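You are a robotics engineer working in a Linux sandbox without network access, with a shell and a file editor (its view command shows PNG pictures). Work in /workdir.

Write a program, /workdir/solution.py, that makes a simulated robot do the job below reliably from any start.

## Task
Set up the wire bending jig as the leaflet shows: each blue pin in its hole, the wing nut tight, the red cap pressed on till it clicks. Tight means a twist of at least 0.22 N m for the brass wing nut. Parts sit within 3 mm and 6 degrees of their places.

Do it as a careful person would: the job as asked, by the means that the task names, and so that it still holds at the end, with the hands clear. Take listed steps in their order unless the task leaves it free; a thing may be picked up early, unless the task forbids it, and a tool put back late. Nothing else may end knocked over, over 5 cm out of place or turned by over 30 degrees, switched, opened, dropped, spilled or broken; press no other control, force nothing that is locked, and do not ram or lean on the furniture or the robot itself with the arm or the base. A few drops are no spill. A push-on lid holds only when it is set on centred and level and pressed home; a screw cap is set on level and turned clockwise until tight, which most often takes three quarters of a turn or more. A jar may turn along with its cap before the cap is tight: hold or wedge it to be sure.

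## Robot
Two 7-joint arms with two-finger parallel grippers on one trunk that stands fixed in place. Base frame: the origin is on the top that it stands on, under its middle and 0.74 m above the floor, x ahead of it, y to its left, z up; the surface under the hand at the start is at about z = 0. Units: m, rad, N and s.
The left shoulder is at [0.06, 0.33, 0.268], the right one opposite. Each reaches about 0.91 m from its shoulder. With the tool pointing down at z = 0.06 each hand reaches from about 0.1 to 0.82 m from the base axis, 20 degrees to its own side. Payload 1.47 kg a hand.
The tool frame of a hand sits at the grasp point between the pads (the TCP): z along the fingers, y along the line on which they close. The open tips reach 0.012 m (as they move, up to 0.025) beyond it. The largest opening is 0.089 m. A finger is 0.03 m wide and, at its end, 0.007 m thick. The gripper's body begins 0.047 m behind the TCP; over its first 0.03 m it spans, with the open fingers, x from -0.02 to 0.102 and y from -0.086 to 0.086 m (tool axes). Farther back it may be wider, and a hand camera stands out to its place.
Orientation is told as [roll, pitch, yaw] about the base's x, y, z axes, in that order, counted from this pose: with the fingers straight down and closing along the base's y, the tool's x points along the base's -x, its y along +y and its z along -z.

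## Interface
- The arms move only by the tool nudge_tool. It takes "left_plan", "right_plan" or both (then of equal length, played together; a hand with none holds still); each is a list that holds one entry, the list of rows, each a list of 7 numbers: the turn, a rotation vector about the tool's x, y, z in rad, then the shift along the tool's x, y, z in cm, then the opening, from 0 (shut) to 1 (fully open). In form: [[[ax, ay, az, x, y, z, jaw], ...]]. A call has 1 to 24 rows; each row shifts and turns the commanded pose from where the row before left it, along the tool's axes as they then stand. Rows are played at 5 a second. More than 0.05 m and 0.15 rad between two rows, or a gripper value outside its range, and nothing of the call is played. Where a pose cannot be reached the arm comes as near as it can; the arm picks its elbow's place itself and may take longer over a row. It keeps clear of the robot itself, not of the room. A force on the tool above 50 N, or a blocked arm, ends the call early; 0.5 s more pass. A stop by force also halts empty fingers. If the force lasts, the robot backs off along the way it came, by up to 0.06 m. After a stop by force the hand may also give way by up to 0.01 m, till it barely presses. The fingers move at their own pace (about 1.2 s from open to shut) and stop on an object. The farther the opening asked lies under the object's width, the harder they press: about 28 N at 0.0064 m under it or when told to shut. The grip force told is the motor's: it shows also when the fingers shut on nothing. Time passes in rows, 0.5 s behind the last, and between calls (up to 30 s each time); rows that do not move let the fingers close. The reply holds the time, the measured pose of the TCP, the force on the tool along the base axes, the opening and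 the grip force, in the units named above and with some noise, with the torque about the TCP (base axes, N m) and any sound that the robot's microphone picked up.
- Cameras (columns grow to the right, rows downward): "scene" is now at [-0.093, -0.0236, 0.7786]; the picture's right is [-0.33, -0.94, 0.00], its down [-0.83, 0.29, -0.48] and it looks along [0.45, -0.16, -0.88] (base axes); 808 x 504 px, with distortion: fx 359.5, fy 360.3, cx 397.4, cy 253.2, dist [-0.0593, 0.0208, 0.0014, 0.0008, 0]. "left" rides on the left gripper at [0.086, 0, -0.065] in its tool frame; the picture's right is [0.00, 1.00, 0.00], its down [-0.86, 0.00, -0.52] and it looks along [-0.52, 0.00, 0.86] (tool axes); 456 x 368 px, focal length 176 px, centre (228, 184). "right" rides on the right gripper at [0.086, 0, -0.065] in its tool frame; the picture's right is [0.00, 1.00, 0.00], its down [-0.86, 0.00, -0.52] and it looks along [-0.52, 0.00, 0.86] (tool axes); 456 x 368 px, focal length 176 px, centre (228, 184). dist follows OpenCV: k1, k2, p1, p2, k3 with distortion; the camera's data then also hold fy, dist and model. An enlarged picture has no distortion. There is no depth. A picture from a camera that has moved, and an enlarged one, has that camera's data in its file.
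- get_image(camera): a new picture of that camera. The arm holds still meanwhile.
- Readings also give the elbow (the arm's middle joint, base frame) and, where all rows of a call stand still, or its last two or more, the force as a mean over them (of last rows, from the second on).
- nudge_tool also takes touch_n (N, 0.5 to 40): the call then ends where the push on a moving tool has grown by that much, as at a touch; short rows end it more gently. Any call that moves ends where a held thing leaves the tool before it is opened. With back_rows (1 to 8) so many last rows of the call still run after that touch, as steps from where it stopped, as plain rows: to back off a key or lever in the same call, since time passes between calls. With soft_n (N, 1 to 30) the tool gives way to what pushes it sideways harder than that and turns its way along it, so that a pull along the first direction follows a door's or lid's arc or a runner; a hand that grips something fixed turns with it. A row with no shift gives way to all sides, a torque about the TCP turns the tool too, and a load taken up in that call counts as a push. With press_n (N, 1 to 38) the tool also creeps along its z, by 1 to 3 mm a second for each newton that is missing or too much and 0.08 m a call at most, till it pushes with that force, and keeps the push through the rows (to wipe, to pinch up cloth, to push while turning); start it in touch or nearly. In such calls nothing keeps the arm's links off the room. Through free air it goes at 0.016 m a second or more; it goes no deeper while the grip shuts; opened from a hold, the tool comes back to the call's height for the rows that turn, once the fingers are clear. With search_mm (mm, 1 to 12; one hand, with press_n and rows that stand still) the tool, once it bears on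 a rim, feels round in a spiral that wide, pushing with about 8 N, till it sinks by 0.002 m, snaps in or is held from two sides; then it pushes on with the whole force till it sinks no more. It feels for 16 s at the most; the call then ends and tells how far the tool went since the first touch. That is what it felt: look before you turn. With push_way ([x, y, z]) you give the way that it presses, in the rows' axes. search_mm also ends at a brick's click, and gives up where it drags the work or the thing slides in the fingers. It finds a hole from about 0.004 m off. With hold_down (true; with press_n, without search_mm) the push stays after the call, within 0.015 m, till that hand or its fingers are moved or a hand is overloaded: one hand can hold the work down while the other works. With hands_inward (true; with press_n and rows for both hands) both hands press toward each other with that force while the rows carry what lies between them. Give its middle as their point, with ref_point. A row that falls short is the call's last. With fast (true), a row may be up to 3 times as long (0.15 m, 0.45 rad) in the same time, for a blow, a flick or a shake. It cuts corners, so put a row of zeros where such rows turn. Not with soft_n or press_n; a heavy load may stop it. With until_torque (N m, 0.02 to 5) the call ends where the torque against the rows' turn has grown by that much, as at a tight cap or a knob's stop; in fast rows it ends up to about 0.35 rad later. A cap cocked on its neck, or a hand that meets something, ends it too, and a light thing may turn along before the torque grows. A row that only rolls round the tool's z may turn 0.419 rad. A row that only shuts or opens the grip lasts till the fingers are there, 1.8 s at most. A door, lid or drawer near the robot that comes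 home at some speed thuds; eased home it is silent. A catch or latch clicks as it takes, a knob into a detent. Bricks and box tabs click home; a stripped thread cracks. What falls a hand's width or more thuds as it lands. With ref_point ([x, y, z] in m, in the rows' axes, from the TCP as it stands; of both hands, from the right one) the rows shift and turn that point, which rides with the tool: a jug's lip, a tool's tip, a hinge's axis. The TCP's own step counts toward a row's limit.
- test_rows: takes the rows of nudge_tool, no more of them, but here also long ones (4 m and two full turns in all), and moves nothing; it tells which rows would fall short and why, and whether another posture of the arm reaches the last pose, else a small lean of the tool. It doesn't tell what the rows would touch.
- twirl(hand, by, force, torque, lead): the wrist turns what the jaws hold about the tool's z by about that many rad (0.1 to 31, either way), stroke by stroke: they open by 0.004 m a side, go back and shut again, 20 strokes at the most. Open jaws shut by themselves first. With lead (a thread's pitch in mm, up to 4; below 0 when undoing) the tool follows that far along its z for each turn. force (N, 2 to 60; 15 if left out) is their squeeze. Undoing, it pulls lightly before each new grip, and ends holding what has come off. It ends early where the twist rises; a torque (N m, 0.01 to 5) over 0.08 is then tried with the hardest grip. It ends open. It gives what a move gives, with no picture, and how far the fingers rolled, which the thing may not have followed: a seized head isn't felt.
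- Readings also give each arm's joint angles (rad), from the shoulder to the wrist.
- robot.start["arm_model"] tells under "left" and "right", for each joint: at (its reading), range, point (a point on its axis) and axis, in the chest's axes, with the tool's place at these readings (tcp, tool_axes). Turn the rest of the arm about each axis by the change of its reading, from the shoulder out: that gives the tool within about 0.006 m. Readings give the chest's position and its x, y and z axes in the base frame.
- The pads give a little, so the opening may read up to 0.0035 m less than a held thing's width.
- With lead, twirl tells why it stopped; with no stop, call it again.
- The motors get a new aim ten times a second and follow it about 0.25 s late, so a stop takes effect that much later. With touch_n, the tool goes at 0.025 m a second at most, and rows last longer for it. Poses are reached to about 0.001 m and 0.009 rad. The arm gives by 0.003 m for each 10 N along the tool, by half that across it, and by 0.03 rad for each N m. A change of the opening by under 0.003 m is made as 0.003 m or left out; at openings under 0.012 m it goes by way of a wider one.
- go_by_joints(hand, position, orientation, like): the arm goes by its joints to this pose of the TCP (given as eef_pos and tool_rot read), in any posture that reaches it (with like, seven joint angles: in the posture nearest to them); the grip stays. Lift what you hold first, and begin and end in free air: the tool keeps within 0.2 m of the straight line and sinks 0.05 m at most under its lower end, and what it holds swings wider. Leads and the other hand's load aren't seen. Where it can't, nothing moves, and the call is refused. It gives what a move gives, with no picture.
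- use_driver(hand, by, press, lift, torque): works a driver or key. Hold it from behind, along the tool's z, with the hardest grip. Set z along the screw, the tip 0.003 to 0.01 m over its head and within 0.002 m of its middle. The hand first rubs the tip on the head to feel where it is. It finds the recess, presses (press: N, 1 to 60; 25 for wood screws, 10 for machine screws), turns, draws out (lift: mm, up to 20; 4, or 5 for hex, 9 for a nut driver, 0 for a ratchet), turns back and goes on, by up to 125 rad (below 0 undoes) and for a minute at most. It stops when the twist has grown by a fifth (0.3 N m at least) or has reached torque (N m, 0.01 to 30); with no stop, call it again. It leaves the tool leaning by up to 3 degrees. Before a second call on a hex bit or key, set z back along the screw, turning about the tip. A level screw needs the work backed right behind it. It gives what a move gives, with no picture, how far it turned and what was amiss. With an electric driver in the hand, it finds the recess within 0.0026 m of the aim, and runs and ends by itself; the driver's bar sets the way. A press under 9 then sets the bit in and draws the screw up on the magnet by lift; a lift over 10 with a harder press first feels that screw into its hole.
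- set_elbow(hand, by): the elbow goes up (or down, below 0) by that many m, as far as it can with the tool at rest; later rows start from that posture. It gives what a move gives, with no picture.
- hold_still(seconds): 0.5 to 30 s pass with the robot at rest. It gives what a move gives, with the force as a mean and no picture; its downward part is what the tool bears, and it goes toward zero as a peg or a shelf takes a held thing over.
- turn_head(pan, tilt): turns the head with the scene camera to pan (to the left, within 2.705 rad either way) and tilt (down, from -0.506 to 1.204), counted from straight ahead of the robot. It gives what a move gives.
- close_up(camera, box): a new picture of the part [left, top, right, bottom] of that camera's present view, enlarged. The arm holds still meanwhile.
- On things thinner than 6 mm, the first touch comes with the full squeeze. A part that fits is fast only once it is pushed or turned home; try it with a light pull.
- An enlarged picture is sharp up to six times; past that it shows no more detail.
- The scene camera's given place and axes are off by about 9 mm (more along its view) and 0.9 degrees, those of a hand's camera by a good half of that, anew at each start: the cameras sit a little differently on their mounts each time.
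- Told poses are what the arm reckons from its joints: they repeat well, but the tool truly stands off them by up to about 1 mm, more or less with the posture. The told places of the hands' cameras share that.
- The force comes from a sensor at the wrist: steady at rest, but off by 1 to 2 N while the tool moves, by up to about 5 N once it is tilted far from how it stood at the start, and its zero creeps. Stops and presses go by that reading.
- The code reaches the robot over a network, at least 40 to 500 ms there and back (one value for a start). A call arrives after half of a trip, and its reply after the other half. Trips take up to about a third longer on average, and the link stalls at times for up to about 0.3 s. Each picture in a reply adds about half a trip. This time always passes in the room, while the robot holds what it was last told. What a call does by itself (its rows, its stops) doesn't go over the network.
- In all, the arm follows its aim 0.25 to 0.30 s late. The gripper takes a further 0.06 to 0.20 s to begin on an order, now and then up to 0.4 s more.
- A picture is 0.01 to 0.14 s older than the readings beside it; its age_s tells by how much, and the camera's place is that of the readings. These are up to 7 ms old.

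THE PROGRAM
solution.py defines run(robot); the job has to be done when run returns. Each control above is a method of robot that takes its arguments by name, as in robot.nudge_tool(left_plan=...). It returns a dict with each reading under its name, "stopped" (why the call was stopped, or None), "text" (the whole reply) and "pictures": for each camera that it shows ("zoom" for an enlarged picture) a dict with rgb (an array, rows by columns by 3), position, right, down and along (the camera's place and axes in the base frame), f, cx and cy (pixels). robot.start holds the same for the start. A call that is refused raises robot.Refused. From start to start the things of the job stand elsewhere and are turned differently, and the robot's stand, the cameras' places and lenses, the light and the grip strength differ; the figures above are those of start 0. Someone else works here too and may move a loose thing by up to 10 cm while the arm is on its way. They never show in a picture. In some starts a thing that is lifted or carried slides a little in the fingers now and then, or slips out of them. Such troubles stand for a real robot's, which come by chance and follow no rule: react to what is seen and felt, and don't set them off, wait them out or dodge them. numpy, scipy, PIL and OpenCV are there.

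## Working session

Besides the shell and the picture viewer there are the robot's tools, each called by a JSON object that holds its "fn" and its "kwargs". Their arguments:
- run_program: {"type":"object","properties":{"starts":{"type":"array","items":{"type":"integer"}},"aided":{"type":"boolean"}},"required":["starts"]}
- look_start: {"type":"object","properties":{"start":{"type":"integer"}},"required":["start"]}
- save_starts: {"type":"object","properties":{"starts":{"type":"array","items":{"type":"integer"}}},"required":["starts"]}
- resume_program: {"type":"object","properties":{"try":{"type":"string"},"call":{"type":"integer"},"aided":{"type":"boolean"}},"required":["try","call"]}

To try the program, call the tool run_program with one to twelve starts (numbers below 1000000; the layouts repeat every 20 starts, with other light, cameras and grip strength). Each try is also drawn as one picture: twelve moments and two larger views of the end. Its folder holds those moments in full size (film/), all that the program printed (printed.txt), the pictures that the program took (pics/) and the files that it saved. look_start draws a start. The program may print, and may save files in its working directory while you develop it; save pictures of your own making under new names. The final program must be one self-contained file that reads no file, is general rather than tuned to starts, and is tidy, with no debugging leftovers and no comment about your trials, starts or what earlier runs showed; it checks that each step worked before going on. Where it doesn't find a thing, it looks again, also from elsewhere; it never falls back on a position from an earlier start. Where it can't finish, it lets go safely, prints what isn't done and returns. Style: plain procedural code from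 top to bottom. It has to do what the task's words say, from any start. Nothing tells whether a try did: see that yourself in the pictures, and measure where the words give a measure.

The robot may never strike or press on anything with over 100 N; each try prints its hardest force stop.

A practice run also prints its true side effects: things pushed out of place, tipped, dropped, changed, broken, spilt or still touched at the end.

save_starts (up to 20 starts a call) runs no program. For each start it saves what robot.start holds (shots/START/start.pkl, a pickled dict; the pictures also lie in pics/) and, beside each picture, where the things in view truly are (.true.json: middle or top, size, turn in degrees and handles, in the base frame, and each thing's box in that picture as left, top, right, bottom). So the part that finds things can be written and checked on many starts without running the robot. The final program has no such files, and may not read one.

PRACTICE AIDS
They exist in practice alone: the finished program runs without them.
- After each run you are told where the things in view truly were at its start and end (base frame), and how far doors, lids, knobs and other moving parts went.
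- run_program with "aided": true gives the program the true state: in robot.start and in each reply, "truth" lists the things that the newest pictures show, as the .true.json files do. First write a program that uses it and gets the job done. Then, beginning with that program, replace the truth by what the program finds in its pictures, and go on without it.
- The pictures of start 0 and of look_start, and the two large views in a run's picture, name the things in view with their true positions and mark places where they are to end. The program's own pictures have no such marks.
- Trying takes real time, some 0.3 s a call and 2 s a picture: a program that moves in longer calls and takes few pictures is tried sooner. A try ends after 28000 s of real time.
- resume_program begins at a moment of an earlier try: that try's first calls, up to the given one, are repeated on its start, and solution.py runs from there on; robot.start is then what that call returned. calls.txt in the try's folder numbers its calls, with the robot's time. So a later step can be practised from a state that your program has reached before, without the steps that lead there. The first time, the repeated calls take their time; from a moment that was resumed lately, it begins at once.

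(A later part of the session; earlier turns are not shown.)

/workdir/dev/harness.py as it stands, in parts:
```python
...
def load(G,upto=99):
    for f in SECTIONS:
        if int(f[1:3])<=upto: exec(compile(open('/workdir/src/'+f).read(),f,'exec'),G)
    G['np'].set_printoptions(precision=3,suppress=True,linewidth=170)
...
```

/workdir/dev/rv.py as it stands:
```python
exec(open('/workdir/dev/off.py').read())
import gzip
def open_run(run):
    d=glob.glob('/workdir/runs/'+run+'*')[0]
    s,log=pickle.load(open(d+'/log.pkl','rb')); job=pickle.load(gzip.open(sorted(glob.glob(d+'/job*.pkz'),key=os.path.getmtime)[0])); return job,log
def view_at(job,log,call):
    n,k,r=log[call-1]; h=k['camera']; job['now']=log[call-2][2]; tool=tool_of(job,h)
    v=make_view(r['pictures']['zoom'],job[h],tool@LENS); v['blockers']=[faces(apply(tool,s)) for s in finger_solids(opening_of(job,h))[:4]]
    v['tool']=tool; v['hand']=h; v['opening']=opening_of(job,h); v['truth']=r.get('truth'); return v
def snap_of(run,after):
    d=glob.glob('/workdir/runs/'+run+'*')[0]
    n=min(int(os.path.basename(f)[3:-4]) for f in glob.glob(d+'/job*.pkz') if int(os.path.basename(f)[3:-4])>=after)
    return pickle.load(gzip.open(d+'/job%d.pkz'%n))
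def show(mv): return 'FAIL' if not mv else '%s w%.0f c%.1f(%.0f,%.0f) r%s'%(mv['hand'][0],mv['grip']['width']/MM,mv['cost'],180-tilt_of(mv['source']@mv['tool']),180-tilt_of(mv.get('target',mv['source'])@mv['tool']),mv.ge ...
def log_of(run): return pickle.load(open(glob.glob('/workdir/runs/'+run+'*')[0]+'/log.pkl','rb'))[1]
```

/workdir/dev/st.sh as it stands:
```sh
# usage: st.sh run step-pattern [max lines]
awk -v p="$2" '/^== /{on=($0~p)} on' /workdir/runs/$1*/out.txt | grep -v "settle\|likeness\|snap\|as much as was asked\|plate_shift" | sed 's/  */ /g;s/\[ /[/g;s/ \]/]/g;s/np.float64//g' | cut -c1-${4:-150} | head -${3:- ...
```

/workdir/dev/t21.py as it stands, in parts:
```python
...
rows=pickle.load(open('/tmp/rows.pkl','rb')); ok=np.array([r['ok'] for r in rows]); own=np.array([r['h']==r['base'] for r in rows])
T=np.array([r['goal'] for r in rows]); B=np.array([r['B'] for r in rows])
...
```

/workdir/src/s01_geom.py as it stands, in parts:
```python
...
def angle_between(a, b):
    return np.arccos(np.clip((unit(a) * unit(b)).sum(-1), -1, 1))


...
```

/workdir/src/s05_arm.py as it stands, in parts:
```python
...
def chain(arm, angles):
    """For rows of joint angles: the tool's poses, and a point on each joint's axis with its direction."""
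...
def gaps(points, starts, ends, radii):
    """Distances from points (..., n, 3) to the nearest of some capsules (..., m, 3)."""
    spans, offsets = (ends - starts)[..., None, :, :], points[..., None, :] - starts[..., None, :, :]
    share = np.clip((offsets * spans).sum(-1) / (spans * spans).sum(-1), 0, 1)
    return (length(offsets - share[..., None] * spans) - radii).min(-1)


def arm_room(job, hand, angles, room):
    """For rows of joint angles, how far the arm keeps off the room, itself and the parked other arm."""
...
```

```bash
cd /workdir; cat dev/off.py dev/m.py dev/t16.py dev/both.sh; python dev/dig.py 024; sh dev/st.sh 024_start43 block 40 170
```

```text
import sys,glob; sys.path.insert(0,'/workdir/dev')
from harness import *
load(globals())
draw=drawer(globals())
KINDS=['block','bar','nut']+['pin']*5+['black former']*2+['brass former','collar','lever','cap']
def offline(s):
    global scene_view
    job,views,truth,_=pickle.load(open(f'/workdir/data/s{s}.pkl','rb'))
    job['ground']=np.where(np.abs(job['ground']-0.058)<0.0005,map_of(job,FIXTURES,[]),job['ground'])
    return job,[dict(v,heights=job['ground']) for v in views[:6]],[t for t in truth if t['name'] in NAME]
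def centre_of(p):
    c=apply(p['frame'],PARTS[p['kind']]['corners']); return (c.min(0)+c.max(0))/2
def tilt_of(F): return np.degrees(angle_between(F[:3,2],UP))
import sys,cv2,numpy as np
ims=[cv2.imread(f) for f in sys.argv[2:]]; W=int(sys.argv[1]); rows=[[]]
for im,f in zip(ims,sys.argv[2:]):
    cv2.putText(im,f.split('/')[-1][:-4],(4,14),0,0.5,(0,255,255),1)
    if sum(i.shape[1] for i in rows[-1])+im.shape[1]>W: rows.append([])
    rows[-1].append(im)
out=[]
for r in rows:
    if not r: continue
    h=max(i.shape[0] for i in r); row=np.hstack([np.pad(i,((0,h-i.shape[0]),(0,0),(0,0))) for i in r]); out.append(np.pad(row,((0,0),(0,max(W-row.shape[1],0)),(0,0)))[:,:W])
cv2.imwrite('/workdir/pics/m.png',np.vstack(out))
exec(open('/workdir/dev/off.py').read())
for s in sys.argv[1:]:
    job,views,truth=offline(s); job['parts']=[dict(p,rest=np.inf) for p in pickle.load(open(f'data/p{s}.pkl','rb'))]
    out=[]
    for p,(name,kind,place) in zip(job['parts'],STEPS):
        if p['frame'] is None: continue
        m=PARTS[p['kind']]; F=p['frame']
        if kind=='nut' or (kind=='block' and s in('23','24')) or (kind=='pin' and s=='33' and tilt_of(F)>20):
            p['frame']=squared_up(m,F); t=time.time()
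            mv=plan_move(job,p,job['plate']@place)
            txt='%s %s tilt %.0f roll %.0f'%(kind,F[:3,3].round(3),tilt_of(F),np.degrees(np.arcsin(F[2,0])))
            txt+=' FAIL' if not mv else ' %s w%.0f c%.1f(%.0f,%.0f) r%s'%(mv['hand'][0],mv['grip']['width']/MM,mv['cost'],180-tilt_of(mv['source']@mv['tool']),180-tilt_of(mv.get('target',mv['source'])@mv['tool']),mv['rest'])
            out.append(txt+' %.0fs'%(time.time()-t))
        p['frame']=job['plate']@place
    print(s,' | '.join(out),flush=True)
export OMP_NUM_THREADS=1
(python $1 20 21 22 23 24 25 26 27 28 29 > /tmp/a.txt 2>&1 &  python $1 30 31 32 33 34 35 36 37 38 39 >/tmp/b.txt 2>&1; wait); cat /tmp/a.txt /tmp/b.txt | sed 's/np.float64//g'
024_start40 nut!!:SsSsSsSsSsSsSsSsSsSsSsSsSsSsSsSsSsSs p35:h near:iv
      bad ['wing nut'] ['wing nut [  40.  -300.4  -37.2] t90'] ['nut [  40.  -300.4  -37.2] y0.0 t90', 'lever [ 0.5 -0.4 -0. ] y-90.0 t0', 'cap [ 0.  -0.4  0.1] y35.0 t0'] snaps 1 t=1483
024_start41 bar:rprprppSs nut!!:prprpprppprprpprppprprppprp p13:h p22:h p44:hhhIsf lever:h cap:fhh
      bad ['wing nut'] ['wing nut [-124.1 -351.2  -49.2] t90'] ['nut [-124.1 -351.2  -49.2] y-177.0 t90', 'lever [-0.7 -0.2 -0. ] y-90.0 t0', 'cap [-0.2 -0.2  0.1] y-45.0 t0'] snaps 1 t=1752
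024_start42 block:h bar:DROPpSsSsrs nut!!:ssfiiippppppppFppp p13:h p22:h p24:h p35:ff p44:h near:f collar:h lever:hf
      bad ['wing nut'] ['green clamp bar [ 1.8 -1.6  0.6] t0', 'wing nut [ 1.8 -1.6  6.8] t0', 'pin in row 1, column 3 [ 1.7 -1.8 -0. ] t0', 'pin in row 2, column 2 [ 1.8 -1.8 -0. ] t0', 'pin in row 3, column 5 [ 1.6 -1.7 -0. ] t0', 'brass former [ 1.6 -1.7 -0. ] t0', 'red cap [ 1.6 -1.8  0.1] t0'
024_start43 block:rrrIrrrsfiv nut:ssf p44:s cap:h
      ok [] [] ['nut [ 0.1  0.2 -0.3] y-13.0 t0', 'lever [-0.3  0.2 -0. ] y-90.0 t0', 'cap [0.2 0.2 0.1] y8.0 t0'] snaps 1 t=1301
024_start44 block:h nut:Sssrrsf near:s cap:fhh
      ok [] [] ['nut [-0.  -0.  -0.3] y-13.0 t0', 'lever [ 0.6  0.1 -0. ] y-90.0 t0', 'cap [0.1 0.1 0.1] y43.0 t0'] snaps 1 t=1138
024_start45 bar:pivs nut:Ssssf p13:h p44:h cap!!:sFsFsFsFsFsFsFsFsF
      bad ['red cap'] ['red cap [ -70.7 -110.   -40.9] t90'] ['nut [ 0.1 -0.2 -0.3] y61.0 t0', 'lever [ 0.8 -0.  -0. ] y-90.0 t0', 'cap [ -70.7 -110.   -40.9] y90.0 t90'] snaps 0 t=1501
024_start46 block:DROPp bar:piprprppprprprprppSs nut:ssf p22:DROPp far:p near:iv lever:h cap:fhh
      ok [] [] ['nut [ 0.1  0.  -0.3] y-18.0 t0', 'lever [-0.5 -0.1 -0. ] y-90.0 t0', 'cap [-0.  -0.1  0.1] y178.0 t0'] snaps 1 t=1604
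024_start47 bar:h nut:DROPpivpssf p13:hhhIsfhhhIsfhhhIsf p22:h p24:hhhIsf p44:hhh far:DROPIf near:v collar:h cap:hfh
      ok [] [] ['nut [-0.1 -0.5 -0.3] y-12.0 t0', 'lever [ 0.4 -0.5 -0. ] y-90.0 t0', 'cap [-0.1 -0.5  0.1] y-114.0 t0'] snaps 1 t=1769
024_start48 block:pivrpivvivvrpivvSsr bar:s nut:psFisf p35:sFSss p44:sFss near:viviviv lever:h
      ok [] [] ['nut [ 0.1 -0.3 -0.3] y-10.0 t0', 'lever [-0.2 -0.2 -0. ] y-90.0 t0', 'cap [ 0.3 -0.2  0.1] y-136.0 t0'] snaps 1 t=2324
024_start49 nut:ssf p44:sFsFsFsFsFsFsFsFs collar:h lever:h cap:hfhh
      ok [] [] ['nut [ 0.1 -0.5 -0.3] y-12.0 t0', 'lever [ 0.5 -0.6 -0. ] y-90.0 t0', 'cap [ 0.  -0.6  0.1] y-105.0 t0'] snaps 1 t=1596
== yellow stop block t=94
#66 inspect block at [0.202 0.414 0.018] tilt 23 truth [2. -5.3 5.3] t97 y-180.0 18s
#66 plan_move left w18 cost 1.5 lean 18,38 rest None 
#76 check_hold True hold [-12.6 0.4 27.3] tilt 59.6 truth [1.9 -5.3 -10.] t94 y-175.0 
#76 pick True open 18.4 grip 27 hold [-12.6 0.4 27.3] 25s
#79 check_hold True hold [-11.8 -0.3 27.5] tilt 12.5 truth [7.4 -3.9 -3.4] t81 y-177.0 
REFUSED go_by_joints it found no way there; nothing moved
#80 travel left failed 
REFUSED go_by_joints it found no way there; nothing moved
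#81 travel left failed 
REFUSED go_by_joints it found no way there; nothing moved
#82 travel left failed 
#82 line_up failed 15s
#82 insert failed 15s
REFUSED go_by_joints it found no way there; nothing moved
#83 travel left failed 
REFUSED go_by_joints it found no way there; nothing moved
#84 travel left failed 
REFUSED go_by_joints it found no way there; nothing moved
#85 travel left failed 
#88 check_hold True hold [-11. -0.3 26.4] tilt 0.1 truth [9. 3.2 -4.4] t92 y-122.0 
#92 set_down True 20s
#92 fit False 35s
#99 inspect ('block', np.False_) 10s
#107 survey [] 15s
#114 inspect block at [0.382 0.246 0.023] tilt 90 truth [0.8 -0.7 0.3] t90 y-11.0 13s
#114 plan_move right w48 cost 6.5 lean 30,60 rest None 
#128 check_hold True hold [-3.9 -0.2 27.4] tilt 89.6 truth [0.6 -0.5 0.3] t90 y-11.0 
#128 pick True open 48.0 grip 27 hold [-3.9 -0.2 27.4] 30s
#134 check_hold True hold [-3.6 -0.3 27.2] tilt 0.4 truth [-0. 0.2 0.5] t0 y-90.0 
#138 insert over -0.2 24s
#143 fit True 33s
#143 STEP yellow stop block True 180s
```

```bash
cd /workdir; cd runs/024_start43; python ../../dev/m.py 1368 d066_locate_block.jpg d069* d076* ; ls | head -40; cd ../..; ls pics | head
```

```text
calls.txt
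d066_locate_block.jpg
d069_pick_block.jpg
d076_check_hold_block.jpg
d079_check_hold_block.jpg
d088_check_hold_block.jpg
d099_locate_block.jpg
d114_locate_block.jpg
d121_pick_block.jpg
d128_check_hold_block.jpg
d134_check_hold_block.jpg
d143_shows_at_block.jpg
d149_locate_bar.jpg
d156_pick_bar.jpg
d163_check_hold_bar.jpg
d166_check_hold_bar.jpg
d175_shows_at_bar.jpg
d181_locate_nut.jpg
d188_pick_nut.jpg
d195_check_hold_nut.jpg
d198_check_hold_nut.jpg
d211_locate_nut.jpg
d214_pick_nut.jpg
d221_check_hold_nut.jpg
d226_check_hold_nut.jpg
d237_locate_nut.jpg
d240_pick_nut.jpg
d247_check_hold_nut.jpg
d250_check_hold_nut.jpg
d265_locate_nut.jpg
d337_locate_nut.jpg
d343_locate_pin.jpg
d346_pick_pin.jpg
d353_check_hold_pin.jpg
d356_check_hold_pin.jpg
d365_shows_at_pin.jpg
d376_locate_pin.jpg
d379_pick_pin.jpg
d386_check_hold_pin.jpg
d389_check_hold_pin.jpg
a.png
b.png
c.png
dim_bar.png
dim_blackformer.png
dim_block.png
dim_brassformer.png
dim_cap.png
dim_collar.png
dim_nut.png
```

View /workdir/pics/m.png

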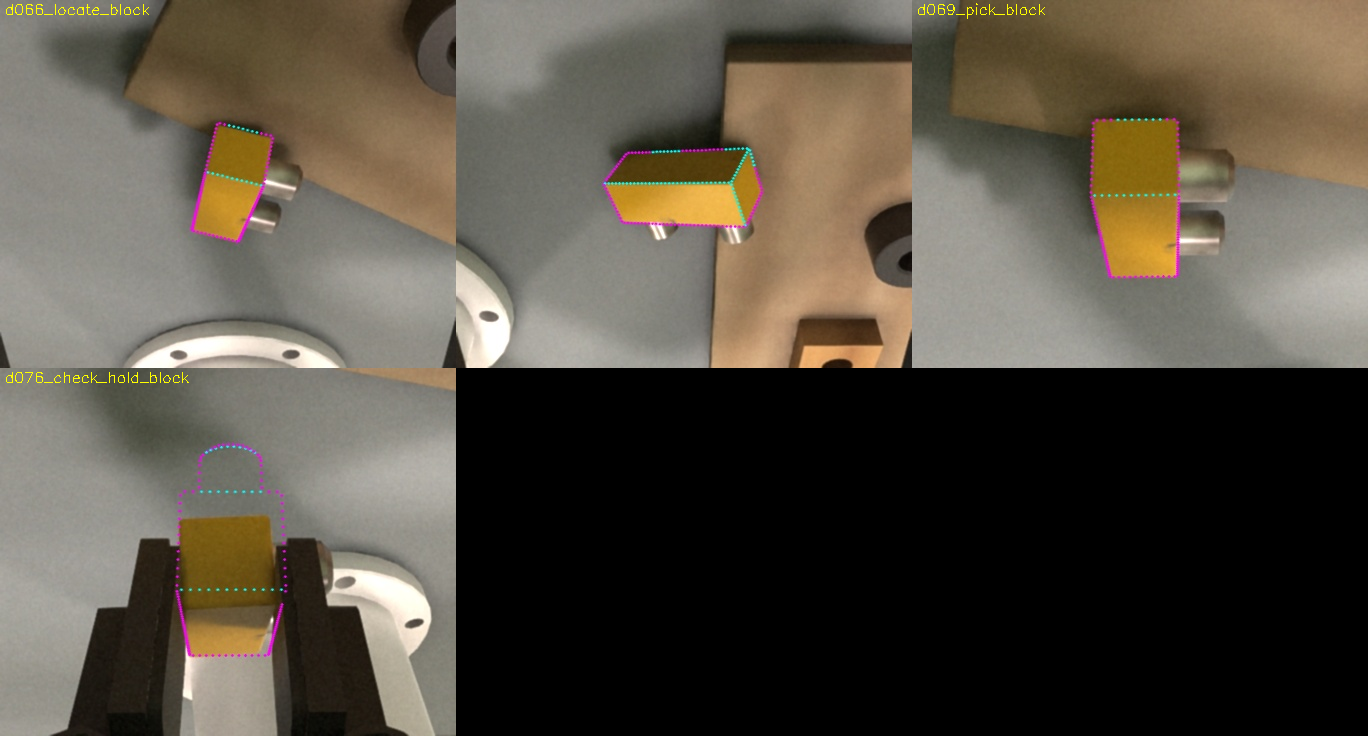

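```bash
cd /workdir; ls -la /tmp/rows.pkl runs/025_*/probe.pkl; cat dev/t21.py | head -50; python - <<'E'
import pickle
r=pickle.load(open('/tmp/rows.pkl','rb')); print(len(r), type(r[0]), [type(x) for x in r[0]]); print(r[0])
E
```

```text
-rw-r--r-- 1 agent agent 800100 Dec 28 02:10 /tmp/rows.pkl
-rw-r--r-- 1 agent agent 197638 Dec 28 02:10 runs/025_start40/probe.pkl
-rw-r--r-- 1 agent agent 110225 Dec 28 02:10 runs/025_start41/probe.pkl
-rw-r--r-- 1 agent agent 168305 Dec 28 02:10 runs/025_start46/probe.pkl
exec(open('/workdir/dev/off.py').read()); from plot import *
rows=pickle.load(open('/tmp/rows.pkl','rb')); ok=np.array([r['ok'] for r in rows]); own=np.array([r['h']==r['base'] for r in rows])
T=np.array([r['goal'] for r in rows]); B=np.array([r['B'] for r in rows])
def err(d,m):
    ts=np.arange(0.04,0.12,0.001); e=[((d[m]>t)!=ok[m]).sum() for t in ts]; k=np.argmin(e); return '%d/%d at %.3f'%(e[k],m.sum(),ts[k])
def dist(G,prof=None):
    P=apply(T,G); r=length(P[...,:2]-B[:,None,:2])
    if prof is not None: r=r-np.interp(P[...,2],prof[0],prof[1])+0.075
    return r.min(1)
fing=lambda o:np.vstack(finger_solids(o))
body=np.vstack([skin(np.array(s),10*MM) for s in BODY])
cands={'open':gripper_points(WIDEST)[0],'o27':gripper_points(0.027)[0],'both':gripper_points(0.0,0.045,WIDEST)[0],'hull':skin(gripper_points(WIDEST)[0],8*MM),
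 'fhull':np.vstack([skin(fing(WIDEST),8*MM),body]),'fhull2':np.vstack([skin(np.vstack([fing(WIDEST),fing(0.02)]),8*MM),body])}
for n,G in cands.items():
    d=dist(G); print(n,len(G),err(d,own),err(d,~own))
from scipy.optimize import differential_evolution
zs=[0.0,0.04,0.08,0.12,0.16,0.2]
for n in ('open','both','fhull','fhull2'):
    G=cands[n]; P=apply(T,G); r=length(P[...,:2]-B[:,None,:2]); keep=np.argsort(r,1)[:,:300]; r=np.take_along_axis(r,keep,1); z=np.take_along_axis(P[...,2],keep,1)
    def loss(p):
        d=(r-np.interp(z,zs,p)).min(1); return np.mean(1/(1+np.exp(np.where(ok,d,-d)/0.0015)))
    from scipy.optimize import minimize
    res=minimize(loss,np.full(6,0.073),method='Powell'); d=(r-np.interp(z,zs,res.x)).min(1)
    print(n,res.x.round(3),'wrong',((d>0)!=ok).sum(),'false ok at +3mm',((d>0.003)&~ok).sum())
    if n=='fhull':
        for k in np.flatnonzero((d>0.002)&~ok): print('  ',rows[k]['h'],rows[k]['base'],round(d[k],3),'lean %.0f'%(180-tilt_of(T[k])),rows[k]['j'].round(2),G[keep[k,0]].round(3),z[k,0].round(3),rows[k]['text'][44:100])
850 <class 'dict'> [<class 'str'>, <class 'str'>, <class 'str'>, <class 'str'>, <class 'str'>, <class 'str'>, <class 'str'>, <class 'str'>, <class 'str'>, <class 'str'>, <class 'str'>, <class 'str'>, <class 'str'>, <class 'str'>, <class 'str'>]
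{'h': 'right', 'base': 'right', 'ok': False, 'rm': np.float64(0.01135214994760135), 'rg': np.float64(0.06185085878734002), 'zg': np.float64(0.0875585711938086), 'pk': array([-0.014     , -0.0775    , -0.04599107]), 'rt': np.float64(0.13048723153221942), 'rw': [np.float64(0.18982608461666392), np.float64(0.25304278781492073), np.float64(0.1906598293583999)], 'j': array([ 1.43783335, -0.1047823 ,  0.56197435,  2.96843633, -0.5030407 ,
        1.08207886, -0.33940162]), 'goal': array([[-0.60151629,  0.42085132,  0.6790157 ,  0.11718227],
       [ 0.20462219,  0.90279248, -0.37827966, -0.21261849],
       [-0.77220976, -0.08859969, -0.6291599 ,  0.04094542],
       [ 0.        ,  0.        ,  0.        ,  1.        ]]), 'e': array([[ 0.059932  , -0.329876  ,  0.        ],
       [ 0.059932  , -0.329876  ,  0.268     ],
       [-0.01440943, -0.31995878,  0.268     ],
       [-0.01601986, -0.33212171,  0.38455869],
       [ 0.05711375, -0.35116113,  0.47197771],
       [ 0.03394879, -0.31286948,  0.5640776 ],
       [ 0.00204673, -0.24514709,  0.58412683],
       [-0.0179189 , -0.15674836,  0.25376412],
       [-0.06615177, -0.11048244,  0.21081896],
       [ 0.00174973, -0.1483106 ,  0.14790283]]), 'B': array([ 0.059932, -0.329876,  0.268   ]), 'arms': {'left': {'lens': {'f': 176.3, 'centre': array([228., 184.]), 'size': array([456, 368])}, 'mount': array([[1., 0., 0., 0.],
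       [0., 1., 0., 0.],
       [0., 0., 1., 0.],
       [0., 0., 0., 1.]]), 'balance': array([0., 0.]), 'hand': 'left', 'at': array([ 0.69883, -0.19914, -0.01484,  1.9251 , -0.00314,  1.41511,
       -2.45725]), 'limits': array([[-3.05433,  3.05433],
       [-2.02458,  2.05949],
       [-3.05433,  3.05433],
       [-0.05236,  3.15905],
       [-3.05433,  3.05433],
       [-1.65806,  3.10669],
       [-3.05433,  3.05433]]), 'points': array([[0.059668  , 0.330124  , 0.268     ],
       [0.059668  , 0.330124  , 0.268     ],
       [0.01525308, 0.36740624, 0.5552    ],
       [0.05516608, 0.3349222 , 0.5656    ],
       [0.32685464, 0.11363084, 0.5892    ],
       [0.32685464, 0.11363084, 0.5892    ],
       [0.38577388, 0.0655544 , 0.4922    ]]), 'axes': array([[ 0.00000000e+00,  0.00000000e+00, -1.00000000e+00],
       [ 6.43000701e-01,  7.65865588e-01,  0.00000000e+00],
       [ 1.51444073e-01, -1.27133726e-01, -9.80255940e-01],
       [ 6.31780882e-01,  7.75141604e-01, -2.89995797e-03],
       [-7.65553221e-01,  6.24496573e-01,  1.54700667e-01],
       [ 6.32170686e-01,  7.74829132e-01,  1.99993839e-04],
       [-2.99999986e-04, -1.19999995e-07,  9.99999955e-01]]), 'crosses': array([[[-0.00000000e+00,  1.00000000e+00,  0.00000000e+00],
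        [-1.00000000e+00,  0.00000000e+00,  0.00000000e+00],
        [-0.00000000e+00,  0.00000000e+00,  0.00000000e+00]],

       [[ 0.00000000e+00,  0.00000000e+00,  7.65865588e-01],
        [ 0.00000000e+00,  0.00000000e+00, -6.43000701e-01],
        [-7.65865588e-01,  6.43000701e-01,  0.00000000e+00]],

       [[ 0.00000000e+00,  9.80255940e-01, -1.27133726e-01],
        [-9.80255940e-01,  0.00000000e+00, -1.51444073e-01],
        [ 1.27133726e-01,  1.51444073e-01, -0.00000000e+00]],

       [[-0.00000000e+00,  2.89995797e-03,  7.75141604e-01],
        [-2.89995797e-03,  0.00000000e+00, -6.31780882e-01],
        [-7.75141604e-01,  6.31780882e-01,  0.00000000e+00]],

       [[ 0.00000000e+00, -1.54700667e-01,  6.24496573e-01],
        [ 1.54700667e-01, -0.00000000e+00,  7.65553221e-01],
        [-6.24496573e-01, -7.65553221e-01,  0.00000000e+00]],

       [[ 0.00000000e+00, -1.99993839e-04,  7.74829132e-01],
        [ 1.99993839e-04,  0.00000000e+00, -6.32170686e-01],
        [-7.74829132e-01,  6.32170686e-01,  0.00000000e+00]],

       [[ 0.00000000e+00, -9.99999955e-01, -1.19999995e-07],
        [ 9.99999955e-01, -0.00000000e+00,  2.99999986e-04],
        [ 1.19999995e-07, -2.99999986e-04,  0.00000000e+00]]]), 'tool': array([[-1.00000012e+00, -1.00000000e-04,  3.00000000e-04,
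         3.85773880e-01],
       [-1.00000000e-04,  1.00000012e+00,  1.20000000e-07,
         6.55544000e-02],
       [-3.00000000e-04,  0.00000000e+00, -1.00000000e+00,
         3.42400000e-01],
       [ 0.00000000e+00,  0.00000000e+00,  0.00000000e+00,
         1.00000000e+00]]), 'park': array([[-0.13531165,  0.98687345,  0.08815788, -0.01030477],
       [ 0.98980663,  0.13862921, -0.03263614,  0.85479115],
       [-0.04442899,  0.08284311, -0.99557178,  0.22353955],
       [ 0.        ,  0.        ,  0.        ,  1.        ]]), 'parked': True, 'aim': array([[-0.13531165,  0.98687345,  0.08815788, -0.01030477],
       [ 0.98980663,  0.13862921, -0.03263614,  0.85479115],
       [-0.04442899,  0.08284311, -0.99557178,  0.22353955],
       [ 0.        ,  0.        ,  0.        ,  1.        ]]), 'jaw': 0.089, 'held': None}, 'right': {'lens': {'f': 176.3, 'centre': array([228., 184.]), 'size': array([456, 368])}, 'mount': array([[1., 0., 0., 0.],
       [0., 1., 0., 0.],
       [0., 0., 1., 0.],
       [0., 0., 0., 1.]]), 'balance': array([0., 0.]), 'hand': 'right', 'at': array([ 1.2411 , -0.65136, -1.04667,  2.19109, -0.56863,  1.35298,
       -2.70927]), 'limits': array([[-3.05433,  3.05433],
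       [-2.02458,  2.05949],
       [-3.05433,  3.05433],
       [-0.05236,  3.15905],
       [-3.05433,  3.05433],
       [-1.65806,  3.10669],
       [-3.05433,  3.05433]]), 'points': array([[ 0.059932  , -0.329876  ,  0.268     ],
       [ 0.059932  , -0.329876  ,  0.268     ],
       [ 0.00249924, -0.497999  ,  0.501     ],
       [ 0.0521972 , -0.49287912,  0.517     ],
       [ 0.38585356, -0.38364564,  0.507     ],
       [ 0.38585356, -0.38364564,  0.507     ],
       [ 0.45484076, -0.35161804,  0.4101    ]]), 'axes': array([[ 0.00000000e+00,  0.00000000e+00,  1.00000000e+00],
       [-9.46252320e-01,  3.23429353e-01,  0.00000000e+00],
       [-1.96080977e-01, -5.73708999e-01,  7.95242249e-01],
       [-2.50839165e-01,  8.13344561e-01,  5.24928889e-01],
       [ 8.85352415e-01,  4.12062156e-01, -2.15304157e-01],
       [-4.22158142e-01,  9.06521535e-01, -1.09998818e-03],
       [ 1.30027858e-03, -6.99479238e-04, -9.99998910e-01]]), 'crosses': array([[[ 0.00000000e+00, -1.00000000e+00,  0.00000000e+00],
        [ 1.00000000e+00,  0.00000000e+00,  0.00000000e+00],
        [ 0.00000000e+00,  0.00000000e+00,  0.00000000e+00]],

       [[ 0.00000000e+00, -0.00000000e+00,  3.23429353e-01],
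        [ 0.00000000e+00, -0.00000000e+00,  9.46252320e-01],
        [-3.23429353e-01, -9.46252320e-01,  0.00000000e+00]],

       [[ 0.00000000e+00, -7.95242249e-01, -5.73708999e-01],
        [ 7.95242249e-01, -0.00000000e+00,  1.96080977e-01],
        [ 5.73708999e-01, -1.96080977e-01,  0.00000000e+00]],

       [[ 0.00000000e+00, -5.24928889e-01,  8.13344561e-01],
        [ 5.24928889e-01, -0.00000000e+00,  2.50839165e-01],
        [-8.13344561e-01, -2.50839165e-01,  0.00000000e+00]],

       [[-0.00000000e+00,  2.15304157e-01,  4.12062156e-01],
        [-2.15304157e-01,  0.00000000e+00, -8.85352415e-01],
        [-4.12062156e-01,  8.85352415e-01,  0.00000000e+00]],

       [[-0.00000000e+00,  1.09998818e-03,  9.06521535e-01],
        [-1.09998818e-03,  0.00000000e+00,  4.22158142e-01],
        [-9.06521535e-01, -4.22158142e-01,  0.00000000e+00]],

       [[ 0.00000000e+00,  9.99998910e-01, -6.99479238e-04],
        [-9.99998910e-01,  0.00000000e+00, -1.30027858e-03],
        [ 6.99479238e-04,  1.30027858e-03, -0.00000000e+00]]]), 'tool': array([[-9.9999876e-01, -3.5000000e-03,  1.3002800e-03,  4.5504080e-01],
       [-3.5000000e-03,  9.9999876e-01, -6.9948000e-04, -3.5171796e-01],
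       [-1.3000000e-03, -7.0000000e-04, -1.0000000e+00,  2.6030000e-01],
       [ 0.0000000e+00,  0.0000000e+00,  0.0000000e+00,  1.0000000e+00]]), 'park': array([[-0.13449987, -0.98699973,  0.08804786, -0.00958988],
       [-0.98993114,  0.13780057,  0.03253234, -0.85454595],
       [-0.04424467, -0.08278161, -0.99558596,  0.2235991 ],
       [ 0.        ,  0.        ,  0.        ,  1.        ]]), 'parked': True, 'aim': array([[-0.13449987, -0.98699973,  0.08804786, -0.00958988],
       [-0.98993114,  0.13780057,  0.03253234, -0.85454595],
       [-0.04424467, -0.08278161, -0.99558596,  0.2235991 ],
       [ 0.        ,  0.        ,  0.        ,  1.        ]]), 'jaw': 0.089, 'held': None}}, 'text': "right hand would fall short: row 1 (row 1: the arm would meet the robot's body; short by 0.015 m and 0.087 rad; no clear posture reaches the last pose from here; it does with the tool turned by [-0.157, 0.052, -0.209] rad about the base axes)"}
```

```bash
cd /workdir; cat > dev/t22.py <<'E'
exec(open('/workdir/dev/rv.py').read())
import collections
for d in sorted(glob.glob('/workdir/runs/024_*')):
    run=os.path.basename(d); log=log_of(run); job=snap_of(run,0); last=None; prev=None
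    room=dict(wide=np.zeros(MAP_CELLS,np.float32)-1)
    for i,(n,k,r) in enumerate(log):
        if isinstance(r,dict) and 'left_eef_pos' in r: last=r
        if isinstance(r,str):
            h=k['hand']; a=np.array(last[h+'_joint angles']); b=np.array(k['like'])
            key=(tuple(a.round(2)),tuple(b.round(1)))
            if key==prev: continue
            prev=key
            print(run[-2:],i+1,h[0],r[:22],'from',np.array(last[h+'_eef_pos']).round(2),a.round(1),'to',np.round(k['position'],2),b.round(1),'room %.3f %.3f %.3f'%(*arm_room(job,h,np.array([a,b]),room),arm_room(job,h,np.linspace(a,b,20),room).min()))
E
python dev/t22.py | sed 's/  */ /g;s/\[ /[/g;s/ \]/]/g' | cut -c1-200
```

```text
41 107 r it found no way there; from [0.31 -0.53 0.17] [0.4 -0.4 -1.3 2.4 0.1 1.3 0.2] to [0.17 -0.28 0.1] [-0.1 -0.6 -0. 3. 0.3 1.3 0.3] room 0.236 0.026 0.026
41 119 l it found no way there; from [0.52 0.01 0.25] [0.6 0.4 0. 1.5 0.1 1.4 0.5] to [0.17 -0.28 0.15] [1.3 0.9 0. 0.9 0.3 1.6 0.7] room 0.212 0.016 0.016
41 127 l it found no way there; from [0.19 -0.25 0.22] [1.3 0.2 -0. 1.9 0.6 0.8 -1.2] to [0.17 -0.28 0.22] [1.3 0.8 0. 0.9 0.2 1.6 -2.4] room 0.060 0.008 0.008
41 239 l it found no way there; from [0.19 -0.1 0.3] [1.2 -0.2 0.1 2.1 0. 1.1 -0.1] to [0.16 -0.36 0.09] [1.2 1.1 0.1 0.9 0.8 1.3 -1.9] room 0.083 0.014 0.014
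41 258 l it found no way there; from [0.55 -0.03 0.25] [0.6 0.4 0. 1.4 0.1 1.3 1.] to [0.15 -0.36 0.12] [1.3 1.1 0. 0.7 0.2 1.4 1.3] room 0.208 0.009 0.009
41 291 l it found no way there; from [0.19 -0.1 0.29] [1.2 -0.2 0.1 2.1 0. 1.1 -0.1] to [0.16 -0.36 0.09] [1.2 1.1 0.1 0.9 0.8 1.3 -1.9] room 0.079 0.014 0.014
41 343 l it found no way there; from [0.19 -0.1 0.3] [1.2 -0.2 0. 2.1 0. 1.1 -0.1] to [0.16 -0.36 0.09] [1.2 1.1 0.1 0.9 0.8 1.3 -1.9] room 0.081 0.014 0.014
41 361 l it found no way there; from [0.55 -0.03 0.26] [0.6 0.4 0. 1.4 0.1 1.3 1.] to [0.15 -0.36 0.12] [1.3 1.1 0. 0.7 0.2 1.4 1.3] room 0.209 0.010 0.010
41 394 l it found no way there; from [0.19 -0.1 0.29] [1.2 -0.2 0.1 2.1 0. 1.1 -0.1] to [0.16 -0.36 0.09] [1.2 1.1 0.1 0.9 0.8 1.3 -1.9] room 0.080 0.014 0.014
41 446 l it found no way there; from [0.19 -0.1 0.3] [1.2 -0.2 0.1 2.1 0. 1.1 -0.1] to [0.16 -0.36 0.09] [1.2 1.1 0.1 0.9 0.8 1.3 -1.9] room 0.079 0.011 0.011
41 465 l it found no way there; from [0.55 -0.03 0.25] [0.6 0.4 0. 1.4 0.1 1.3 1.] to [0.15 -0.36 0.12] [1.3 1.1 0. 0.7 0.2 1.4 1.3] room 0.208 0.010 0.010
41 518 l it found no way there; from [0.18 -0.35 0.1] [1.3 0.9 0. 1.2 0.2 1.1 1.8] to [0.16 -0.36 0.09] [1.3 1.1 0. 0.8 0.2 1.3 1.3] room 0.016 0.010 0.010
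42 197 r it found no way there; from [0.3 0.28 0.1] [1.3 0.6 0. 1.6 -0.7 0.8 -1.5] to [0.3 0.26 0.09] [1.2 0.5 0. 2. -2.5 0.5 2.4] room 0.036 0.075 0.032
43 80 l it found no way there; from [0.39 0.12 0.13] [0.4 -0.3 0.3 2.8 -1.4 0.4 1.9] to [0.41 0.12 0.13] [0.5 0.4 -0. 1.8 0.2 1.5 -2.8] room 0.124 0.224 0.124
43 83 l it found no way there; from [0.39 0.12 0.13] [0.4 -0.3 0.3 2.8 -1.4 0.4 1.9] to [0.37 0.23 0.11] [0.1 -0.2 -0.1 2.7 0.8 1. -2.2] room 0.124 0.166 0.124
43 84 l it found no way there; from [0.39 0.12 0.13] [0.4 -0.3 0.3 2.8 -1.4 0.4 1.9] to [0.37 0.22 0.11] [0.1 0. -0. 2.4 0.5 1.2 -2.4] room 0.124 0.208 0.124
43 85 l it found no way there; from [0.39 0.12 0.13] [0.4 -0.3 0.3 2.8 -1.4 0.4 1.9] to [0.36 0.23 0.11] [0.3 -0.4 -0.2 2.9 1. 0.6 -1.9] room 0.124 0.092 0.092
44 188 r it found no way there; from [0.3 -0.05 0.12] [0.8 -0.3 0.2 2.8 -1.1 0.6 -1.2] to [0.36 -0.15 0.09] [0.9 0.2 0.1 2.4 -0.8 1.2 2.6] room 0.063 0.145 0.063
44 189 r it found no way there; from [0.3 -0.05 0.12] [0.8 -0.3 0.2 2.8 -1.1 0.6 -1.2] to [0.36 -0.15 0.09] [0.8 0.4 0. 2.1 -0.5 1.5 2.7] room 0.063 0.171 0.063
46 165 r it found no way there; from [0.17 -0.31 0.09] [1.6 -0.1 -1. 2.7 -0.2 1.4 -2.8] to [0.18 -0.29 0.11] [0.6 -0.7 0. 3. -0.2 1.3 2.8] room 0.034 0.031 0.003
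46 206 r it found no way there; from [0.26 -0.58 0.16] [0.2 -0.4 -1.4 2.4 0.1 1.3 0.1] to [0.17 -0.33 0.1] [-0.5 -0.6 -0. 3. 0.3 1.3 0.3] room 0.235 0.021 0.021
46 250 r it found no way there; from [0.26 -0.58 0.16] [0.2 -0.4 -1.4 2.4 0.1 1.3 0.2] to [0.18 -0.33 0.1] [-0.5 -0.6 -0. 3. 0.3 1.3 0.3] room 0.236 0.022 0.022
46 257 r it found no way there; from [0.18 -0.29 0.11] [0.6 -0.7 0. 3. -0.2 1.3 2.8] to [0.17 -0.31 0.09] [0.2 -0.6 0. 3. -0. 1.2 -0.] room 0.032 0.028 0.013
46 264 r it found no way there; from [0.19 -0.29 0.1] [0.6 -0.6 0. 3. -0.2 1.3 2.8] to [0.19 -0.35 0.09] [-0.5 -0.6 -0. 3. 0.2 1.2 -2.8] room 0.032 0.018 0.010
46 275 l it found no way there; from [0.63 0.03 0.38] [1.2 0.5 -0.9 1.3 -0. 1.2 0.2] to [0.19 -0.34 0.12] [1.4 0.9 0. 1. -0. 1.2 0.3] room 0.130 0.009 0.009
48 103 l it found no way there; from [0.15 0.45 0.1] [-1.2 -0.6 -0. 2.9 0.2 1.2 -2.9] to [0.16 0.41 0.09] [-0.3 -0.6 0. 3. -0.2 1.2 2.8] room 0.044 0.023 0.013
48 284 l it found no way there; from [0.13 0.44 0.1] [-1.4 -0.8 -0.1 3.1 0.2 1.3 -2.6] to [0.16 0.41 0.09] [-0.3 -0.6 0. 3. -0.2 1.2 -0.3] room 0.019 0.037 0.002
48 412 l it found no way there; from [0.35 0.24 0.1] [0.4 -0.5 -0.2 3. 0.8 0.4 1.5] to [0.4 0.14 0.12] [0.2 0.1 -0.1 2.6 1.3 1.1 -2.6] room 0.065 0.187 0.065
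```

```bash
cd /workdir; cp /tmp/rows.pkl data/rows.pkl; python dev/t21.py 2>&1 | cut -c1-220 | sed 's/  */ /g' | head -24
cat > dev/t23.py <<'E'
exec(open('/workdir/dev/rv.py').read())
rows=[]
for d in sorted(glob.glob('/workdir/runs/024_*')):
    run=os.path.basename(d); log=log_of(run); job=snap_of(run,0); last=None
    for i,(n,k,r) in enumerate(log):
        if n=='go_by_joints' and last is not None:
            h=k['hand']; a=np.array(last[h+'_joint angles']); b=np.array(k['like']); T=chain(job[h],np.linspace(a,b,41))[0]; P=T[:,:3,3]
            sink=min(P[0,2],P[-1,2])-P[:,2].min(); stray=gaps(P,P[:1],P[-1:]+1e-6,0.).max(); lean=np.degrees(angle_between(T[:,:3,2],-UP))
            dev=np.abs(np.array(r[h+'_joint angles'])-b).max() if isinstance(r,dict) else -1
            rows.append((isinstance(r,str),abs(b-a)[6],sink,stray,lean.max(),lean.max()-max(lean[0],lean[-1]),P[:,2].min(),dev,int(run[-2:]),i+1))
        if isinstance(r,dict) and 'left_eef_pos' in r: last=r
R=np.array(rows); ok=R[:,0]==0
print(len(R),'ok pct',np.percentile(R[ok][:,1:8],[50,90,99,100],axis=0).round(3))
print(R[~ok&np.isin(R[:,8],(42,43,44))|(~ok&(R[:,9]==412))].round(3))
print(R[ok&(R[:,1]>3.5)&(R[:,4]>30)].round(3)[:14])
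E
python dev/t23.py
```

```text
/workdir/dev/t21.py:21: RuntimeWarning: overflow encountered in exp
 d=(r-np.interp(z,zs,p)).min(1); return np.mean(1/(1+np.exp(np.where(ok,d,-d)/0.0015)))
open 1005 68/600 at 0.074 25/250 at 0.068
o27 991 144/600 at 0.092 47/250 at 0.086
both 1805 72/600 at 0.074 29/250 at 0.068
hull 1694 66/600 at 0.074 26/250 at 0.069
fhull 1250 66/600 at 0.074 27/250 at 0.068
fhull2 1333 71/600 at 0.074 29/250 at 0.068
open [-15.03 0.081 0.081 -0.843 -4.114 0.087] wrong 71 false ok at +3mm 17
both [-25.452 0.08 0.081 -0.845 -4.114 0.071] wrong 78 false ok at +3mm 25
fhull [-29.341 0.08 0.08 0.068 0.013 0.068] wrong 51 false ok at +3mm 8
 right right 0.012 lean 25 [ 0.43 -0.6 0.2 3.04 0.02 1.12 2.91] [ 0.102 0.016 -0.047] 0.156 he arm would meet the robot's body; short by 0.015 m and
 left right 0.015 lean 16 [ 1.2 0.53 0.14 1.84 0.3 0.7 -1.39] [ 0.102 0. -0.047] 0.146 e arm would meet the other arm; short by 0.039 m and 0.0
 left right 0.003 lean 43 [ 1.03 0.9 0.21 1.23 0.49 1.44 -2.11] [ 0.102 -0.016 -0.047] 0.192 e arm would meet the robot's body; short by 0.004 m and 
 left right 0.006 lean 20 [ 1.42 0.9 -0.03 1.19 -0.1 1.38 2.52] [-0.057 -0.03 -0.138] 0.168 e arm would meet the other arm; short by 0.007 m and 0.0
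 left left 0.003 lean 41 [ 0.07 -0.3 -0.1 2.88 0.1 1.25 0.16] [-0.015 -0.052 0.012] 0.078 e arm would meet the robot's body; short by 0.004 m and 
 left left 0.003 lean 44 [-0.24 -0.1 -0.26 2.95 0.13 1.03 -0.09] [-0.015 -0.036 0.012] 0.023 e arm would meet the robot's body; short by 0.039 m and 
 left left 0.002 lean 43 [-0.3 -0.51 -0.52 3.06 0.31 1.12 -2.59] [ 0.014 0.08 -0.053] 0.123 e arm would meet the robot's body; short by 0.006 m and 
 left left 0.005 lean 37 [ 0.49 -0.54 0.32 3.02 -0.25 1.17 -0.57] [-0.014 0.071 -0.031] 0.119 e arm would meet the robot's body; short by 0.004 m and 
 left left 0.003 lean 35 [-0.25 -0.27 -0.26 3. 0.12 1. -2.96] [ 0.102 0.016 -0.047] 0.132 e arm would meet the robot's body; short by 0.013 m and 
 left left 0.013 lean 25 [ 0.6 -0.62 0.06 3.07 0.05 1.12 2.77] [ 0.102 -0.016 -0.047] 0.152 e arm would meet the robot's body; short by 0.026 m and 
 right right 0.009 lean 25 [ 0.22 -0.63 0.23 3.05 0.02 1.13 2.92] [ 0.102 0.016 -0.047] 0.158 he arm would meet the robot's body; short by 0.015 m and
 left left 0.006 lean 44 [-0.55 -0.55 -0.4 3.08 0.41 1.13 0.73] [-0.014 -0.087 -0.075] 0.154 e arm would meet the robot's body; short by 0.008 m and 
fhull2 [-4.114 0.079 0.079 0.067 -4.114 0.069] wrong 62 false ok at +3mm 11
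1980 ok pct [[ 0.798  0.     0.02  11.61   0.     0.122  0.034]
 [ 2.535  0.003  0.099 34.377  0.165  0.224  0.119]
 [ 4.2    0.05   0.145 53.34   3.451  0.427  0.275]
 [ 5.758  0.083  0.632 61.473 26.05   0.465  1.376]]
[[  1.      3.928   0.      0.04   61.772   0.299   0.093  -1.     42.    197.   ]
 [  1.      4.663   0.008   0.085  42.122   0.      0.12   -1.     43.     80.   ]
 [  1.      4.663   0.008   0.085  42.122   0.      0.12   -1.     43.     81.   ]
 [  1.      4.663   0.008   0.085  42.122   0.      0.12   -1.     43.     82.   ]
 [  1.      4.065   0.025   0.044  42.122   0.      0.085  -1.     43.     83.   ]
 [  1.      4.31    0.021   0.052  42.122   0.      0.088  -1.     43.     84.   ]
 [  1.      3.733   0.013   0.015  42.122   0.      0.096  -1.     43.     85.   ]
 [  1.      3.791   0.      0.015  52.479   0.      0.089  -1.     44.    188.   ]
 [  1.      3.899   0.      0.032  52.479   0.      0.089  -1.     44.    189.   ]
 [  1.      4.102   0.007   0.018  61.292   0.      0.093  -1.     48.    412.   ]]
[[  0.      5.758   0.      0.003  53.351   0.      0.091   0.076  46.    213.   ]
 [  0.      4.916   0.009   0.026  37.49    0.      0.141   0.013  49.    110.   ]
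 [  0.      4.204   0.004   0.017  52.615   0.      0.094   0.042  49.    656.   ]]
```

```bash
cd /workdir; sh dev/st.sh 024_start48 near 14 130;  sh dev/st.sh 024_start48 block 60 120 | grep -v "REFUSED\|travel"| head -30; grep -A16 "^start 8" truth20.txt | grep "black\|block\|plate"; cd runs/024_start48; ls | grep "locate_black\|locate_block" | tr '\n' ' '
```

```text
== near black former t=2002
#1072 survey [] 14s
#1079 inspect ('black former', np.False_) 13s
#1087 survey ['black former'] 14s
#1097 inspect ('black former', np.False_) 8s
#1104 survey ['black former'] 14s
#1114 inspect ('black former', np.False_) 10s
#1124 survey [] 16s
#1131 inspect black former at [0.22 0.075 0.023] tilt 0 truth [0.7 -0.1 -0.5] t0 y157.0 12s
#1131 plan_move left w30 cost 0.9 lean 0,0 rest None 
#1141 check_hold True hold [-0.6 0.2 20.2] tilt 0.3 truth [0.9 0.1 0.6] t0 y157.0 
#1141 pick True open 30.0 grip 28 hold [-0.6 0.2 20.2] 20s
#1144 check_hold True hold [-0.6 0.2 20.2] tilt 0.0 truth [0.6 0.4 0.8] t0 y107.0 
#1148 insert over -0.1 17s
== yellow stop block t=92
#67 inspect block at [0.185 0.368 0.009] tilt 90 truth [0.3 -1.1 0.] t90 y-19.0 21s
#67 plan_move left w48 cost 2.0 lean 23,23 rest 1 
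#76 pick False open 62.4 grip 0 hold 18s
#83 inspect ('block', np.False_) 11s
#92 survey ['block', 'pin'] 16s
#102 inspect block at [0.15 0.409 0.009] tilt 89 truth [0.7 -0.7 0.1] t90 y-9.0 13s
#102 plan_move left w48 cost 5.3 lean 31,30 rest 1 
#103 pick False open 88.9 grip 0 hold 
#109 inspect ('block', np.False_) 6s
#116 survey ['block', 'pin'] 15s
#186 survey ['block', 'pin'] 15s
#196 inspect ('block', np.False_) 9s
#203 survey ['block'] 13s
#273 survey ['block'] 13s
#283 inspect block at [0.149 0.408 0.009] tilt 87 truth [1.2 -0.5 -0.3] t90 y-9.0 9s
#283 plan_move left w48 cost 7.3 lean 33,30 rest 1 
#284 pick False open 88.9 grip 0 hold 
#290 inspect ('block', np.False_) 7s
#297 survey ['block'] 12s
#367 survey ['block'] 13s
#377 inspect block at [0.149 0.409 0.009] tilt 88 truth [1.2 -0.7 -0.3] t90 y-9.0 9s
#377 plan_move left w56 cost 1.3 lean 30,30 rest 2 8s
#387 check_hold True hold [2.5 -2.1 22.9] tilt 89.7 truth [2.3 0.1 0.7] t90 y169.0 
#387 pick True open 52.6 grip 27 hold [2.5 -2.1 22.9] 25s
#387 set_down False 
#387 handiest none 
#387 line_up failed 
#390 check_hold True hold [2.4 -2. 23.] tilt 90.1 truth [4. -1.3 1.] t90 y165.0 
#394 set_down True 19s
   plate [0.385, 0.03, 0.041] -90.0 0 [0.014, 0.067] 
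   black [0.221, 0.075, 0.022] 157.0 0 [0.014, 0.03] 
   black [0.245, 0.177, 0.022] 139.0 0 [0.014, 0.03] 
   block [0.191, 0.367, 0.009] -19.0 90 [0.0, 0.018] 
d067_locate_block.jpg d083_locate_block.jpg d1010_locate_black_former.jpg d102_locate_block.jpg d1079_locate_black_former.jpg d1097_locate_black_former.jpg d109_locate_block.jpg d1114_locate_black_former.jpg d1131_locate_black_former.jpg d196_locate_block.jpg d283_locate_block.jpg d290_locate_block.jpg d377_locate_block.jpg d401_locate_block.jpg d531_locate_black_former.jpg d537_locate_black_former.jpg 
```

```bash
cd /workdir/runs/024_start48; python ../../dev/m.py 1824 d109_locate_block.jpg d196_locate_block.jpg d1079_locate_black_former.jpg d1097_locate_black_former.jpg; python -c "
import cv2; i=cv2.imread('/workdir/pics/m.png'); cv2.imwrite('/workdir/pics/m.png',cv2.resize(i,None,fx=.75,fy=.75,interpolation=cv2.INTER_AREA))"; grep "^#109 \|^#196 \|^#290 \|^#1079 \|^#1097 " out.txt | cut -c1-100
```

```text
#109  likeness locate block 0.47 
#109 inspect ('block', np.False_) 6s
#196  likeness locate block 0.45 
#196 inspect ('block', np.False_) 9s
#290  likeness locate block 0.45 
#290 inspect ('block', np.False_) 7s
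#1079  likeness locate black former 0.33 
#1079 inspect ('black former', np.False_) 13s
#1097  likeness locate black former 0.00 
#1097 inspect ('black former', np.False_) 8s
```

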